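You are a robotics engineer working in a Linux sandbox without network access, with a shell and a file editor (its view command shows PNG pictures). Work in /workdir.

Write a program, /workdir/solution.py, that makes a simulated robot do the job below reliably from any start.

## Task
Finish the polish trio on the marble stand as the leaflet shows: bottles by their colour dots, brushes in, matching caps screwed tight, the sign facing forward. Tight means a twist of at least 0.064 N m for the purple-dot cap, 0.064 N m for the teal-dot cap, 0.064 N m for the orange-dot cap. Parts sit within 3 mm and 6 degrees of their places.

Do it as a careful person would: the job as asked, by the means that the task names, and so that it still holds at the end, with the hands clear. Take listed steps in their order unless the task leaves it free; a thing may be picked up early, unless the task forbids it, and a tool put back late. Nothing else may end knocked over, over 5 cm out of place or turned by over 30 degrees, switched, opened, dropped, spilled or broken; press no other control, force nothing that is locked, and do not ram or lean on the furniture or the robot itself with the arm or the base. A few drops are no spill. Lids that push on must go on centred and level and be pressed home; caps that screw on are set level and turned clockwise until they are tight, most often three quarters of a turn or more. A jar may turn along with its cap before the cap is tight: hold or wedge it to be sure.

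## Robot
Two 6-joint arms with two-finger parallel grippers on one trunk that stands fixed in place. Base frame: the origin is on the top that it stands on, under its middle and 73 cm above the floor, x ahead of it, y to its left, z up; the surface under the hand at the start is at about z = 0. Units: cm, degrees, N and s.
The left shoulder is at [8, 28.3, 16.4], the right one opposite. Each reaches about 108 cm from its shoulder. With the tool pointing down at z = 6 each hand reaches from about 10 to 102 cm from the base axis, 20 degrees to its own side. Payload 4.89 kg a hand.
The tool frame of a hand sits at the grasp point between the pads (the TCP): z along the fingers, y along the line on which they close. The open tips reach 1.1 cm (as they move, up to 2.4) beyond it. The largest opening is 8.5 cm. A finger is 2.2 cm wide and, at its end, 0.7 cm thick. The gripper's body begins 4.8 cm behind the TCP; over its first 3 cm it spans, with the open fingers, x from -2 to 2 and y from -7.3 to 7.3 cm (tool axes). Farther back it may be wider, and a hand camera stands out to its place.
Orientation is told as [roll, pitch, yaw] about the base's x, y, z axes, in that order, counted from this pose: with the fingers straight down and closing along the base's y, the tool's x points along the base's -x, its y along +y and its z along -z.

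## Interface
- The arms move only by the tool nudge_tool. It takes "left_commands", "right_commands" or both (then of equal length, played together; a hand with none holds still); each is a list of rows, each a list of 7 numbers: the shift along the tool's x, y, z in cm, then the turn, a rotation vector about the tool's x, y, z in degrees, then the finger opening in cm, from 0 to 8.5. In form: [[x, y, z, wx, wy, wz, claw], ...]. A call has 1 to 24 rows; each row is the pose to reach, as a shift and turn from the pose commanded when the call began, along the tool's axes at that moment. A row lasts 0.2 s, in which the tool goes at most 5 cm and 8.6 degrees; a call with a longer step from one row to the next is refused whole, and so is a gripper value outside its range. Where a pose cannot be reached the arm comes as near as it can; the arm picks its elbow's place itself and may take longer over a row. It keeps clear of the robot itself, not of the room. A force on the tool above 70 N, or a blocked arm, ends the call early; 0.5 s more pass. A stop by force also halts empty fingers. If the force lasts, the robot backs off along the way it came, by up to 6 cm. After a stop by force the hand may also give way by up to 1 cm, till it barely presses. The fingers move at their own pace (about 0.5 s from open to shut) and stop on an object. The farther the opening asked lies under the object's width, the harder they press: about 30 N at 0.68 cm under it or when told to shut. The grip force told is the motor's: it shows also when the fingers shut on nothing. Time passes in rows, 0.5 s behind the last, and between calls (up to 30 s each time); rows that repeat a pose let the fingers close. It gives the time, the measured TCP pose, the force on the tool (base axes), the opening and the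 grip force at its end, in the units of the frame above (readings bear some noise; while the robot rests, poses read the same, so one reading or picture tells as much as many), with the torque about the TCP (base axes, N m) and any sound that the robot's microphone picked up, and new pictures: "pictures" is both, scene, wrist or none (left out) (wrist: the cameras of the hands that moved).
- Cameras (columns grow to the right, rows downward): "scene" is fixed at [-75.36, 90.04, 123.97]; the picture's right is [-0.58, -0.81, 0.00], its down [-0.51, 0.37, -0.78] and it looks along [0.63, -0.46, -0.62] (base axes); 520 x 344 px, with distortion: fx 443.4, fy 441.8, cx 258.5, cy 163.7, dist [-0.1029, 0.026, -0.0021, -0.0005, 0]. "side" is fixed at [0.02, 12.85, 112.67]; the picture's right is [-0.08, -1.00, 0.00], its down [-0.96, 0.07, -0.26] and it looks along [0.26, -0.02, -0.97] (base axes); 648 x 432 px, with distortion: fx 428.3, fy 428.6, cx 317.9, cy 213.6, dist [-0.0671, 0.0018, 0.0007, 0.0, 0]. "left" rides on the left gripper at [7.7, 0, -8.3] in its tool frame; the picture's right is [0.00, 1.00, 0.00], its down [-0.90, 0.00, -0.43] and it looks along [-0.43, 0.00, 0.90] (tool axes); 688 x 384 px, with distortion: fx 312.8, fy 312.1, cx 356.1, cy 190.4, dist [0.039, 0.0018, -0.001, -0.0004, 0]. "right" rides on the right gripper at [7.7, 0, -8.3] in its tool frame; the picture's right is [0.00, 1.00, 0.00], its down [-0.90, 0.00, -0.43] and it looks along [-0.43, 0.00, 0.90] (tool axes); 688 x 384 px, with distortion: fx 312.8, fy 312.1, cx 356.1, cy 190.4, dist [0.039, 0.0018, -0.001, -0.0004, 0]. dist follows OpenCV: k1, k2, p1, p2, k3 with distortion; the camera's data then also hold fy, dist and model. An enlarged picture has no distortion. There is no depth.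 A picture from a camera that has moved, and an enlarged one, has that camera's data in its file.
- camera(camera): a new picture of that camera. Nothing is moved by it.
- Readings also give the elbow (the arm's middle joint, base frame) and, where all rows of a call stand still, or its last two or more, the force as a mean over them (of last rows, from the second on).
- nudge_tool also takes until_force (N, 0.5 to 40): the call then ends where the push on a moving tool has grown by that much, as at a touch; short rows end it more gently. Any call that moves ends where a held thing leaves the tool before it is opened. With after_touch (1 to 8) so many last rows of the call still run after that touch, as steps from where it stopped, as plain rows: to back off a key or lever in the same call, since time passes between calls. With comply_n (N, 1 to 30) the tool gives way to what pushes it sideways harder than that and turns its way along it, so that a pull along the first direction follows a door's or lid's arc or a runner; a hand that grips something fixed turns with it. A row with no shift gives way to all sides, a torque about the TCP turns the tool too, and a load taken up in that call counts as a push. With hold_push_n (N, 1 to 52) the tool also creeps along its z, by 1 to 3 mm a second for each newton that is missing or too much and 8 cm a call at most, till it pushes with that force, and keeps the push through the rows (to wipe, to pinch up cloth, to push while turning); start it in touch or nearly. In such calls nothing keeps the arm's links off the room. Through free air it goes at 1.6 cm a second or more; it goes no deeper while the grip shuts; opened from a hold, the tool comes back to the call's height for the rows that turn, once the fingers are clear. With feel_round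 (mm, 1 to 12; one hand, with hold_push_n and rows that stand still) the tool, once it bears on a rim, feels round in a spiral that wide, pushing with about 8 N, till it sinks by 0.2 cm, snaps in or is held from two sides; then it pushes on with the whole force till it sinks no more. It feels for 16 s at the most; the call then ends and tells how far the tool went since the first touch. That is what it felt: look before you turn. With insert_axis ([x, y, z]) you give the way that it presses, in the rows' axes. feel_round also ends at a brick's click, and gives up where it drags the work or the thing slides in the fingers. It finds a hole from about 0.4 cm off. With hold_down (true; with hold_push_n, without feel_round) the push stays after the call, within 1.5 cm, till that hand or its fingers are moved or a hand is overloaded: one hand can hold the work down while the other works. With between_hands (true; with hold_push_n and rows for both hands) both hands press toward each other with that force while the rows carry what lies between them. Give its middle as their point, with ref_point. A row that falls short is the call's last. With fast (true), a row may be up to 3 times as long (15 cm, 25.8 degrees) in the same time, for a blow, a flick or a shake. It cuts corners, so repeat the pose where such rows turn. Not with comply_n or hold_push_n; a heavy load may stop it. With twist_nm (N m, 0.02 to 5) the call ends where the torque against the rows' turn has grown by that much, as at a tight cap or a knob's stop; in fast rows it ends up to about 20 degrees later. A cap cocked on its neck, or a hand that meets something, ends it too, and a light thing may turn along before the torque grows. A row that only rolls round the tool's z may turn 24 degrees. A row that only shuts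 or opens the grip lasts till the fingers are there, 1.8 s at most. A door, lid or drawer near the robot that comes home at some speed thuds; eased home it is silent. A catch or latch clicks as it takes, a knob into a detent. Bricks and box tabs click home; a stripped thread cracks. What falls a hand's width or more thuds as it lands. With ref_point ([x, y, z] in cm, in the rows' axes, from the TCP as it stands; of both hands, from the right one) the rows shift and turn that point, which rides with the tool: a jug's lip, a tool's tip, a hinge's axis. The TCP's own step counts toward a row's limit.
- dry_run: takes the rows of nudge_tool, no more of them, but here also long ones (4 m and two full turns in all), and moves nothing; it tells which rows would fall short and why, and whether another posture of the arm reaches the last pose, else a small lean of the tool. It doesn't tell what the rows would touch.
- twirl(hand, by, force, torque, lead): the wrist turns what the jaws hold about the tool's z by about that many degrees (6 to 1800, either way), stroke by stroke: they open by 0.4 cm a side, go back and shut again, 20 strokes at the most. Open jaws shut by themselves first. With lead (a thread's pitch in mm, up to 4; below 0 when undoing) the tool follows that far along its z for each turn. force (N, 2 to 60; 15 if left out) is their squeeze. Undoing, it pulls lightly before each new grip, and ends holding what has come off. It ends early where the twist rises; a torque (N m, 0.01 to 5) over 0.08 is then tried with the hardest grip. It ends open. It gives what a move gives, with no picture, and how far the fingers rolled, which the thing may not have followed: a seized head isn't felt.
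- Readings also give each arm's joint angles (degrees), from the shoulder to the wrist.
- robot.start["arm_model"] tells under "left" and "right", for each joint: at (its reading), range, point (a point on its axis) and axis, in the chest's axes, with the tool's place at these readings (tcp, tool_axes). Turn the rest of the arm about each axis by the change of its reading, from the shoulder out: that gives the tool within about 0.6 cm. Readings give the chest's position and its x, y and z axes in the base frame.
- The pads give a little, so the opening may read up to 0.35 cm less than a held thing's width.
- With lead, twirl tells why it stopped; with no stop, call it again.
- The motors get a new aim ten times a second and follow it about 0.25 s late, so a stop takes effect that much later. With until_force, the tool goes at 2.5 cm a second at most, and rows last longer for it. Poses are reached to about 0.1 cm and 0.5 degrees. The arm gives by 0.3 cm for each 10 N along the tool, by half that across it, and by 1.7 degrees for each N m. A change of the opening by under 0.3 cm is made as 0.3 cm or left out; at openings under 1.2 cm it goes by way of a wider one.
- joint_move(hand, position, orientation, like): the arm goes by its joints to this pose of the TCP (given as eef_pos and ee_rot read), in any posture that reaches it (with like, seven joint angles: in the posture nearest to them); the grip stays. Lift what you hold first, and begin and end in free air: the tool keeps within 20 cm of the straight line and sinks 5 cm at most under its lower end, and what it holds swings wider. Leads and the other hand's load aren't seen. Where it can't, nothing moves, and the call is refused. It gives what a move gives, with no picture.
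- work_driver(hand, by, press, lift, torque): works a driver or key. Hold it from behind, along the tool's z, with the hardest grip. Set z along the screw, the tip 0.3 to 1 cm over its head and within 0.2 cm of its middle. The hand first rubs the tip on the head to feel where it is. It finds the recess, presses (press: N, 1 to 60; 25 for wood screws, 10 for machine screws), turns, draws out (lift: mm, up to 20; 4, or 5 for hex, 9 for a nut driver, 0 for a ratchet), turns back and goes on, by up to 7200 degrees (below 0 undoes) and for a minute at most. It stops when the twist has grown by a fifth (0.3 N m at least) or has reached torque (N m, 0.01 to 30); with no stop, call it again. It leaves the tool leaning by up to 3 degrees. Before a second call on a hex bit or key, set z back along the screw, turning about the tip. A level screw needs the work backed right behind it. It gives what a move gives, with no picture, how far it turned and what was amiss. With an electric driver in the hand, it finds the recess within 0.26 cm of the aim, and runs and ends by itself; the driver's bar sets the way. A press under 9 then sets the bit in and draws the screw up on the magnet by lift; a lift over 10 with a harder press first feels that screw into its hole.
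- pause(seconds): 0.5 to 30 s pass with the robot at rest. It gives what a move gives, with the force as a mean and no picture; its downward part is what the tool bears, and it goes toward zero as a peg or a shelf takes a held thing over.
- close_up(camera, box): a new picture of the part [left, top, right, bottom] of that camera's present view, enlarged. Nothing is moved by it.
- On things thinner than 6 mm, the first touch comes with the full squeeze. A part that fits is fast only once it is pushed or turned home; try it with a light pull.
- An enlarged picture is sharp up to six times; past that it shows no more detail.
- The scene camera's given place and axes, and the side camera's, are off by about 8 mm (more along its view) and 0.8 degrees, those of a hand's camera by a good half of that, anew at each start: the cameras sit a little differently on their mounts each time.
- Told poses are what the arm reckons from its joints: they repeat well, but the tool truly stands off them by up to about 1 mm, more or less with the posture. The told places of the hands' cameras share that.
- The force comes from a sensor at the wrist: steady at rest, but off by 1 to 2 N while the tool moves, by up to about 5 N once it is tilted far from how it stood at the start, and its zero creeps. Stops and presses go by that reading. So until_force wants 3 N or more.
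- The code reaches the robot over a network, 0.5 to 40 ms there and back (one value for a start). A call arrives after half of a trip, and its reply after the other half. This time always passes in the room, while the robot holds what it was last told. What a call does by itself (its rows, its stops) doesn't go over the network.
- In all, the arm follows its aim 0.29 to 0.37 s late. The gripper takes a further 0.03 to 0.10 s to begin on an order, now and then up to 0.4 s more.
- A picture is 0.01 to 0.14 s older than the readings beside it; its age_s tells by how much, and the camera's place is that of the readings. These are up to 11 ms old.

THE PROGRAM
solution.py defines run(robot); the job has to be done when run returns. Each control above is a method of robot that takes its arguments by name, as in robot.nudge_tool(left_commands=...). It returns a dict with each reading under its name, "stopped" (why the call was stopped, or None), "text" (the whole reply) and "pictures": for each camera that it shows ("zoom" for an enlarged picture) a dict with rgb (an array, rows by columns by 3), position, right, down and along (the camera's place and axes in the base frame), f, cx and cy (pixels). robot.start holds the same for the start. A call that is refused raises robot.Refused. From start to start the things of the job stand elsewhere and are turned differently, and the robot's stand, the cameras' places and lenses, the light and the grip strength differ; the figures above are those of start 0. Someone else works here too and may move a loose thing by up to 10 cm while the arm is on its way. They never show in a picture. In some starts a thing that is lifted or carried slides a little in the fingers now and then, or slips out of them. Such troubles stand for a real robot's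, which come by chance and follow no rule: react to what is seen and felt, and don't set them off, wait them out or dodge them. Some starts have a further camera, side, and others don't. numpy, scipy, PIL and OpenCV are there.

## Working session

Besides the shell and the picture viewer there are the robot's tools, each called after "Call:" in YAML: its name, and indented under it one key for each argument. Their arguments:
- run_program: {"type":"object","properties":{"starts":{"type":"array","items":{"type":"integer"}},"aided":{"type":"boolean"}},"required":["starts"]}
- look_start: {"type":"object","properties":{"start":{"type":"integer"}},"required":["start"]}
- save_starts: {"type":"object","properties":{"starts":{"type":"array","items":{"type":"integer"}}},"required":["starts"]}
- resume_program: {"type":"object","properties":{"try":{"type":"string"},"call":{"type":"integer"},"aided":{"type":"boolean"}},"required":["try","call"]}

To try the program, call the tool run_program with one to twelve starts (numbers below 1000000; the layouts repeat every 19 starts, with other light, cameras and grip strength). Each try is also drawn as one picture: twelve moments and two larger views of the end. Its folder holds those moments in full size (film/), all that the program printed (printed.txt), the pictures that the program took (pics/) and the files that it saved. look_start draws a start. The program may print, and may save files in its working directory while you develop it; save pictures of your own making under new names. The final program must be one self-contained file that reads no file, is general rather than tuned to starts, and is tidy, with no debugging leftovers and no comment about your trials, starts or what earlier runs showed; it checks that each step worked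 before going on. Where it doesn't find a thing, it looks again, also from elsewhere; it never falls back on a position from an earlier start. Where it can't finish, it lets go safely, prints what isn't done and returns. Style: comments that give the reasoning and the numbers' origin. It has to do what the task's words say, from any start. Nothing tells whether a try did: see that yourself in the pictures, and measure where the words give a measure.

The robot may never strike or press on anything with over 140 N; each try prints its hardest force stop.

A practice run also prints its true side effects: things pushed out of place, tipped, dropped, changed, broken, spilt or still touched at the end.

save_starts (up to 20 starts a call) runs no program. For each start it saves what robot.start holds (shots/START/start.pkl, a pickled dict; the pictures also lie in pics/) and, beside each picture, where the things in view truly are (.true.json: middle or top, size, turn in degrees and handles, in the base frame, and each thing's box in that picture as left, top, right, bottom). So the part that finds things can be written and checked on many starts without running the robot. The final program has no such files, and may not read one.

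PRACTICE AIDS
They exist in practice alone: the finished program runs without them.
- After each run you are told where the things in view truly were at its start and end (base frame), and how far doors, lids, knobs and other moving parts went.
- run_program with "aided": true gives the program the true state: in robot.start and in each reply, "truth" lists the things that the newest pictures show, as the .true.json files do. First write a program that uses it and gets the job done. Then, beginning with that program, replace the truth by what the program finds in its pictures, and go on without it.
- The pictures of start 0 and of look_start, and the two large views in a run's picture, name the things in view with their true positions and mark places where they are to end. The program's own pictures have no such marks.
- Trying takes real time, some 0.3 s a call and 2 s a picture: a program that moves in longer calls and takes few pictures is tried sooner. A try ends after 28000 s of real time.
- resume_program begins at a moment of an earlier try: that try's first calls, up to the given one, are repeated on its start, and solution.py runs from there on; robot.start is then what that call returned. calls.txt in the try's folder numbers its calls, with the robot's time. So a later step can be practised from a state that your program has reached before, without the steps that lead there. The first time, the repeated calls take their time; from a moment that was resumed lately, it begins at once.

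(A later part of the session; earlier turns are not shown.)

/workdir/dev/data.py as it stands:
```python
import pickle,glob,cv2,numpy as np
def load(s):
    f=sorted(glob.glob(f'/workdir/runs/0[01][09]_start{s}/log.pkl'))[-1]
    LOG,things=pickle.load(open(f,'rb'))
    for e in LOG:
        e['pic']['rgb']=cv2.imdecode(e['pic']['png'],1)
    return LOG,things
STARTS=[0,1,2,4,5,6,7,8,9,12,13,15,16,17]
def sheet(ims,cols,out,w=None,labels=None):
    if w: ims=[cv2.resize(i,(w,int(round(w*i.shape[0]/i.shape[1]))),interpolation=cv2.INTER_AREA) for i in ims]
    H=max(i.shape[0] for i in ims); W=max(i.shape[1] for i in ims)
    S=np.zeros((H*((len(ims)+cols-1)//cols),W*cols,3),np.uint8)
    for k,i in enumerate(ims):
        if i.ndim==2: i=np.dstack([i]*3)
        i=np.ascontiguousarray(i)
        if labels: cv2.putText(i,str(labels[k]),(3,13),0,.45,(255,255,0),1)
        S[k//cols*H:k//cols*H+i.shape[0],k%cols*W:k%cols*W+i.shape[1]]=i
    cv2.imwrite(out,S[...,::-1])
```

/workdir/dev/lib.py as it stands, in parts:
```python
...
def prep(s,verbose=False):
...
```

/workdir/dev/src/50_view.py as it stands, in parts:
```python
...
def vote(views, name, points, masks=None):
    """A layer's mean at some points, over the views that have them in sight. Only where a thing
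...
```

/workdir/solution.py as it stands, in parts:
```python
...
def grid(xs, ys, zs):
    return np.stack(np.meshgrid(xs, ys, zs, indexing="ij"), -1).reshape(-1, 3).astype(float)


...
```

View /workdir/dev/a.png

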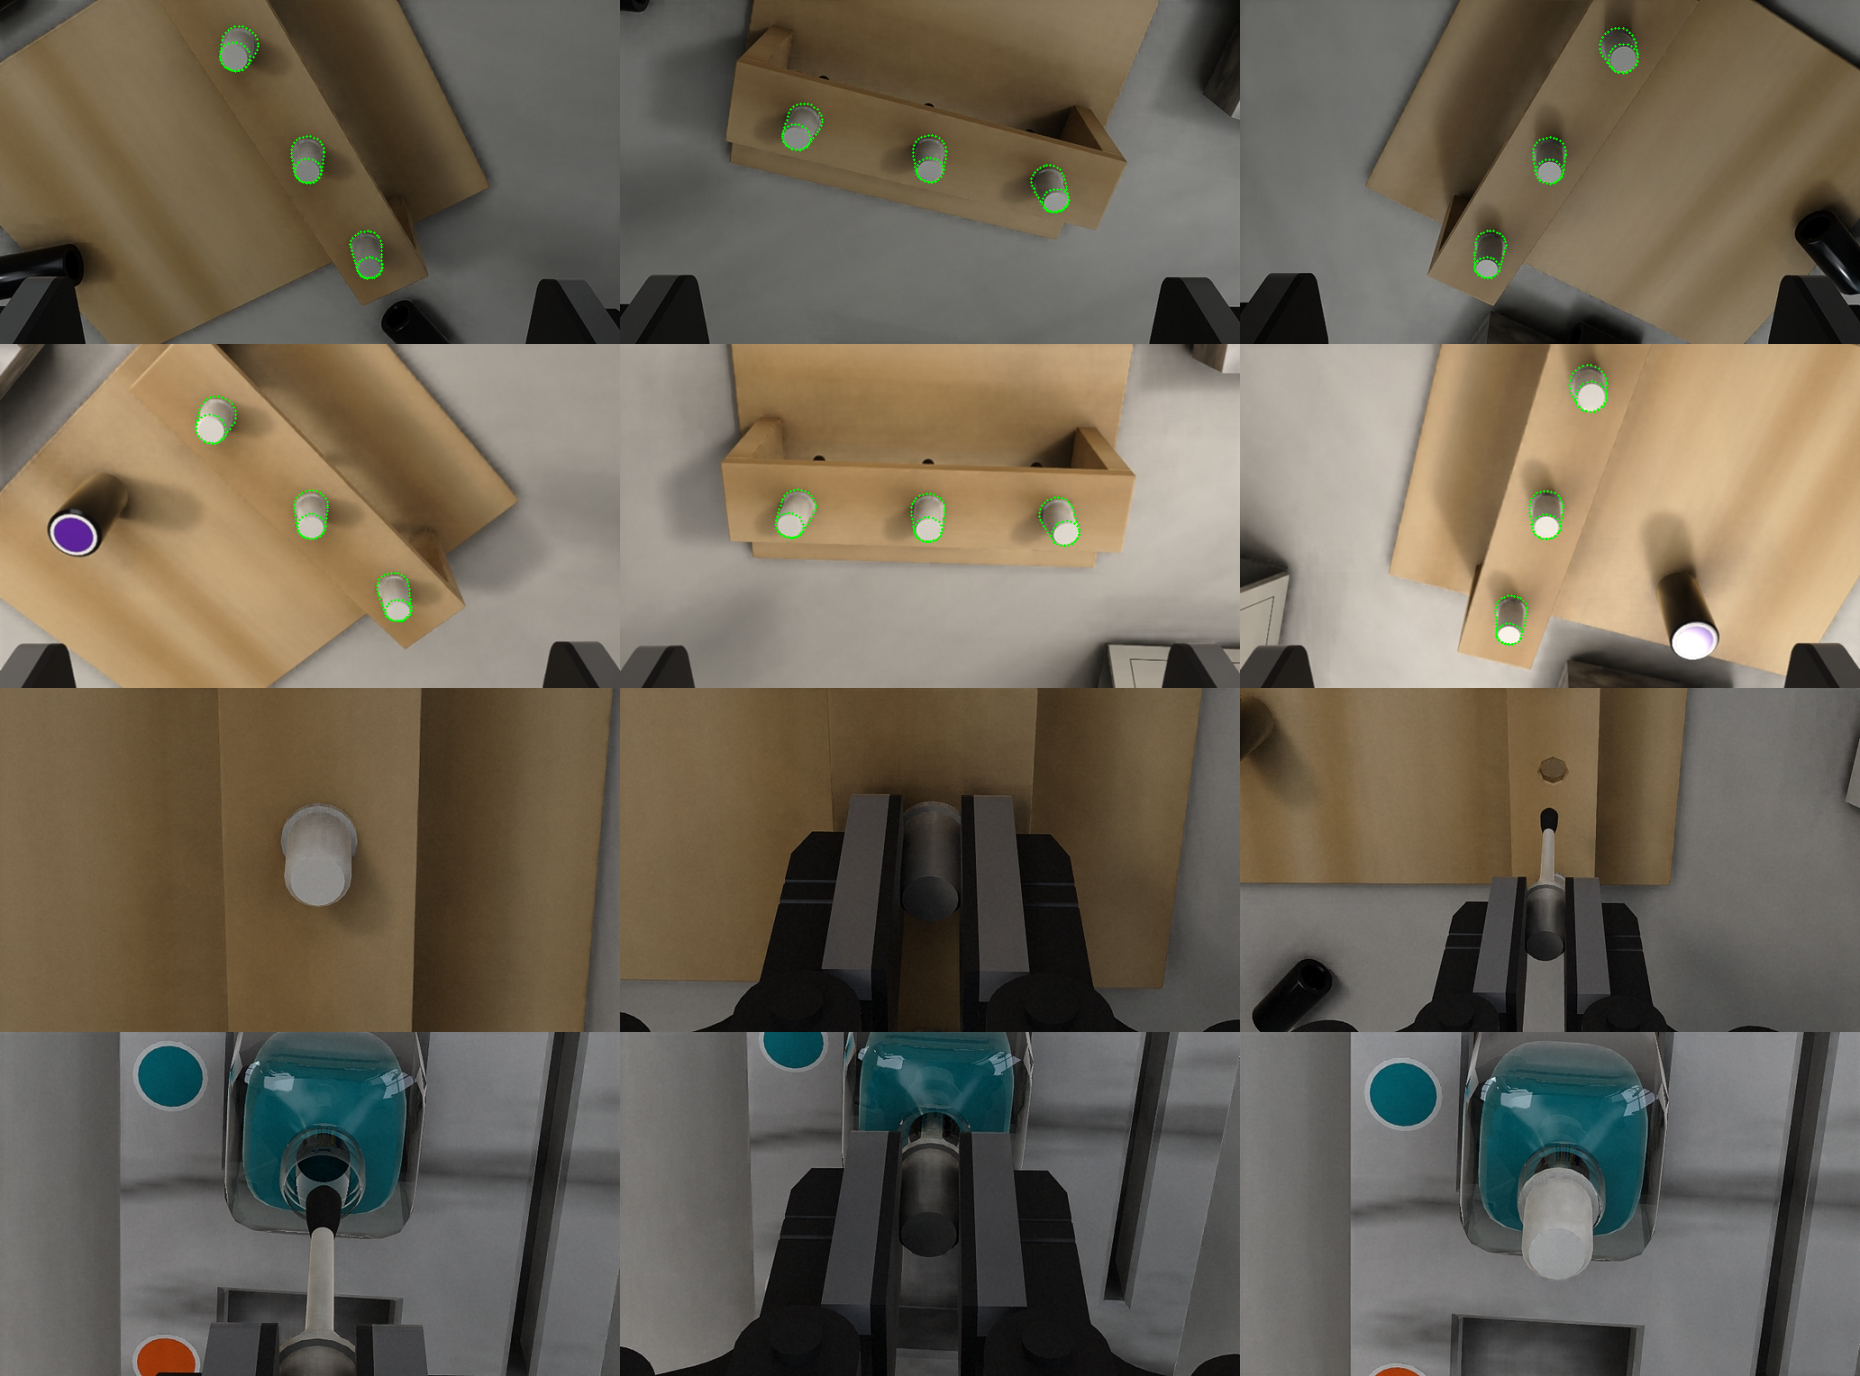

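```bash
cd /workdir && grep -n "twirl" runs/00[5-8]_start0/solution.py | cut -c1-260; grep -h -i -B1 -A3 "rolled" runs/00[5-8]_start0/printed.txt | cut -c1-330 | head -40; python3 - <<'E'
exec(open('dev/lib.py').read())
L,T,eyes,stands=prep(1)
for e in L[:40]:
    v=e['v']; a=[vote([v,v],'orange',np.array([[x,y,3.3]])+grid([-.6,.6],[-.6,.6],[0])).mean() for x,y in((21.7,10.6),(21.8,18))]
    print(e['tag'] if isinstance(e['tag'],str) else e['tag'][0],e['h'][0],e['state']['time_s'],np.array(e['state'][e['h']+'_eef_pos']).round(),np.round(a,1),end=' | ')
E
```

```text
runs/005_start0/solution.py:77:        b.last=robot.twirl(hand=h,by=180,force=20,torque=0.07,lead=2); b.show(h,'twirl'); print([l for l in b.last['text'].split('\n') if not l.startswith(('left','right_','chest','truth'))])
runs/006_start0/solution.py:56:        b.last=robot.twirl(hand=h,by=180,force=20,torque=tq,lead=2); b.show(h,'twirl %s'%tq); print(extra())
twirl right [30.05, -4.98, 10.01] [-0.3, -0.3, 0.0] F [-0.3, 0.1, 0.2] T [-0.02, -0.05, -0.02] w 2.96 0.1 [39.6, 2.1, 0.0, 126.9, 129.1, 90.4, 39.6] None
['time_s: 105.3', 'fingers rolled: 180.0', 'strokes: 3']
   truth teal-dot cap [30.0, -5.0, 7.8] 94.0 0 [5.9, 9.6] {}
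twirl right [30.02, -4.99, 9.9] [-0.4, -0.3, -0.5] F [0.1, 0.2, -0.4] T [-0.04, 0.01, -0.01] w 2.96 0.1 [39.6, 2.3, 0.0, 126.8, 129.1, 90.5, 40.1] None
['time_s: 122.1', 'fingers rolled: 180.0', 'strokes: 3']
   truth teal-dot cap [30.0, -5.0, 7.6] -87.0 0 [5.8, 9.5] {}
twirl right [30.06, -4.95, 9.8] [-0.7, -0.4, 0.4] F [-0.2, 0.4, -0.2] T [-0.07, -0.04, -0.03] w 2.96 0.0 [39.8, 2.6, 0.0, 126.7, 129.2, 90.8, 39.4] the twist at the wrist rose to the torque asked for
['time_s: 145.6', 'fingers rolled: 130.0', 'strokes: 4', 'stopped: the twist at the wrist rose to the torque asked for']
   truth teal-dot cap [30.0, -5.0, 7.5] 93.0 0 [5.7, 9.4] {}
twirl right [30.08, -4.95, 9.81] [-0.5, -0.5, -9.9] F [-0.1, 0.6, 0.0] T [-0.1, -0.01, -0.02] w 3.08 0.1 [39.7, 2.6, 0.0, 126.7, 129.2, 90.7, 49.7] the twist at the wrist rose to the torque asked for
['time_s: 156.9', 'fingers rolled: 1.0', 'strokes: 2', 'stopped: the twist at the wrist rose to the torque asked for']
   truth teal-dot cap [30.0, -5.0, 7.5] 89.0 0 [5.7, 9.4] {}
--
twirl 0.1 right [30.08, -4.95, 9.82] [-0.7, -0.4, -6.1] F [0.1, 1.1, -0.7] T [-0.18, 0.01, -0.02] w 2.96 0.1 [39.7, 2.6, 0.0, 126.6, 129.1, 90.8, 45.8] the twist at the wrist rose to the torque asked for
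['fingers rolled: 14.0', 'strokes: 2', 'stopped: the twist at the wrist rose to the torque asked for']
   truth teal-dot cap [30.0, -5.0, 7.5] 89.0 0 [5.7, 9.4] {}
   truth open polish bottle [37.3, 9.6, 3.1] -32.0 18 [-0.1, 6.2] {}
   truth open polish bottle [30.0, -5.0, 4.1] 85.0 0 [1.4, 6.7] {}
--
twirl 0.15 right [30.1, -4.96, 9.82] [-0.6, -0.4, -14.6] F [-0.2, 1.3, 0.6] T [-0.19, -0.03, -0.02] w 3.04 0.1 [39.7, 2.6, 0.0, 126.6, 128.9, 90.6, 54.3] the twist at the wrist rose to the torque asked for
['fingers rolled: 9.0', 'strokes: 2', 'stopped: the twist at the wrist rose to the torque asked for']
   truth teal-dot cap [30.0, -5.0, 7.5] 88.0 0 [5.7, 9.4] {}
   truth open polish bottle [37.3, 9.6, 3.1] -32.0 18 [-0.1, 6.2] {}
   truth open polish bottle [30.0, -5.0, 4.1] 84.0 0 [1.4, 6.7] {}
--
twirl 0.25 right [30.13, -4.98, 9.87] [-0.6, -0.5, -34.8] F [0.3, 0.7, -0.3] T [-0.11, 0.03, -0.01] w 3.04 0.0 [39.6, 2.7, 0.0, 126.4, 128.6, 90.7, 74.4] the twist at the wrist rose to the torque asked for
['fingers rolled: 14.0', 'strokes: 2', 'stopped: the twist at the wrist rose to the torque asked for']
   truth teal-dot cap [30.0, -4.9, 7.5] 88.0 1 [5.7, 9.4] {}
   truth open polish bottle [37.3, 9.6, 3.1] -32.0 18 [-0.1, 6.2] {}
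   truth open polish bottle [30.0, -5.0, 4.1] 82.0 1 [1.4, 6.8] {}
--
twirl 0.4 right [30.11, -4.96, 9.85] [-0.4, 0.4, 34.9] F [0.4, 0.9, -0.8] T [-0.14, 0.03, -0.03] w 2.96 0.1 [39.5, 2.6, 0.0, 126.5, 128.7, 90.3, 4.6] it turns too hard, or the strokes slip, at about 0.26 N m
['fingers rolled: 91.0', 'strokes: 4', 'stopped: it turns too hard, or the strokes slip, at about 0.26 N m']
   truth teal-dot cap [30.0, -5.0, 7.5] 86.0 0 [5.7, 9.4] {}
   truth open polish bottle [37.3, 9.6, 3.1] -32.0 18 [-0.1, 6.2] {}
   truth open polish bottle [30.0, -5.0, 4.1] 82.0 0 [1.4, 6.7] {}
--
twirl 0.7 right [30.03, -4.98, 9.76] [-0.1, 0.3, 47.6] F [-0.2, -0.1, 0.7] T [0.0, -0.05, -0.01] w 2.96 0.1 [39.4, 2.5, 0.0, 126.8, 129.0, 90.2, -8.2] None
['fingers rolled: 180.0', 'strokes: 4']
   truth teal-dot cap [30.0, -5.0, 7.5] 85.0 0 [5.7, 9.4] {}
survey l 13.6 [33. 22. 35.] [1. 0.] | survey l 15.7 [33.  2. 35.] [0.9 0. ] | survey l 18.2 [23. 18. 33.] [0.9 0. ] | survey l 20.6 [13.  5. 35.] [0.9 0. ] | survey l 22.5 [20. -9. 34.] [0. 0.] | survey r 30.7 [ 33. -22.  35.] [0.9 0. ] | survey r 32.8 [33. -2. 35.] [0.9 0. ] | survey r 35.4 [ 23. -18.  33.] [0.8 0. ] | survey r 37.7 [13. -5. 35.] [0.8 0. ] | survey r 39.7 [20.  9. 34.] [0.9 0. ] | cal r 43.2 [26. -5. 13.] [0. 0.] | cal r 46.0 [27. -6. 13.] [0. 0.] | cal r 50.3 [27. -4. 13.] [0. 0.] | cal r 56.9 [28. -6. 14.] [0. 0.] | cal r 60.4 [30. -3. 24.] [0. 0.] | cal r 62.7 [24. -8. 12.] [0.5 0. ] | cal l 74.0 [26. -5. 13.] [0. 0.] | cal l 76.7 [27. -6. 13.] [0. 0.] | cal l 81.1 [27. -4. 13.] [0. 0.] | cal l 83.8 [28. -4. 13.] [0. 0.] | cal l 87.1 [30. -7. 24.] [0. 0.] | cal l 89.5 [24. -2. 13.] [0. 0.] | bottle l 92.0 [27. 12. 14.] [0. 0.] | bottle l 96.7 [30. 11. 14.] [0. 0.] | bottle l 99.7 [27.  8. 13.] [0.  0.5] | bottle l 105.0 [27.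 17. 13.] [0. 0.] | bottle l 107.0 [27. 25. 14.] [0. 0.] | bottle l 110.7 [22. 24. 13.] [0. 0.] | bottle l 114.0 [27. 22. 14.] [0. 0.] | bottle l 117.2 [28. 23. 14.] [0.  0.2] | bottle l 119.1 [22.  9. 14.] [0. 0.] | bottle l 122.4 [18.  7. 13.] [0.  0.9] | bottle l 125.8 [21. 11. 14.] [0.  0.1] | bottle l 129.1 [23. 15. 13.] [0. 0.] | sign l 132.0 [29. 22. 23.] [0. 0.] | sign l 134.4 [27. 16. 23.] [0. 0.] | sign l 136.7 [29. 11. 23.] [0. 0.] | cap l 140.4 [ 26. -37.  12.] [0. 0.] | cap l 143.8 [ 29. -34.  11.] [0. 0.] | cap l 147.1 [ 28. -39.  12.] [0. 0.] | 
```

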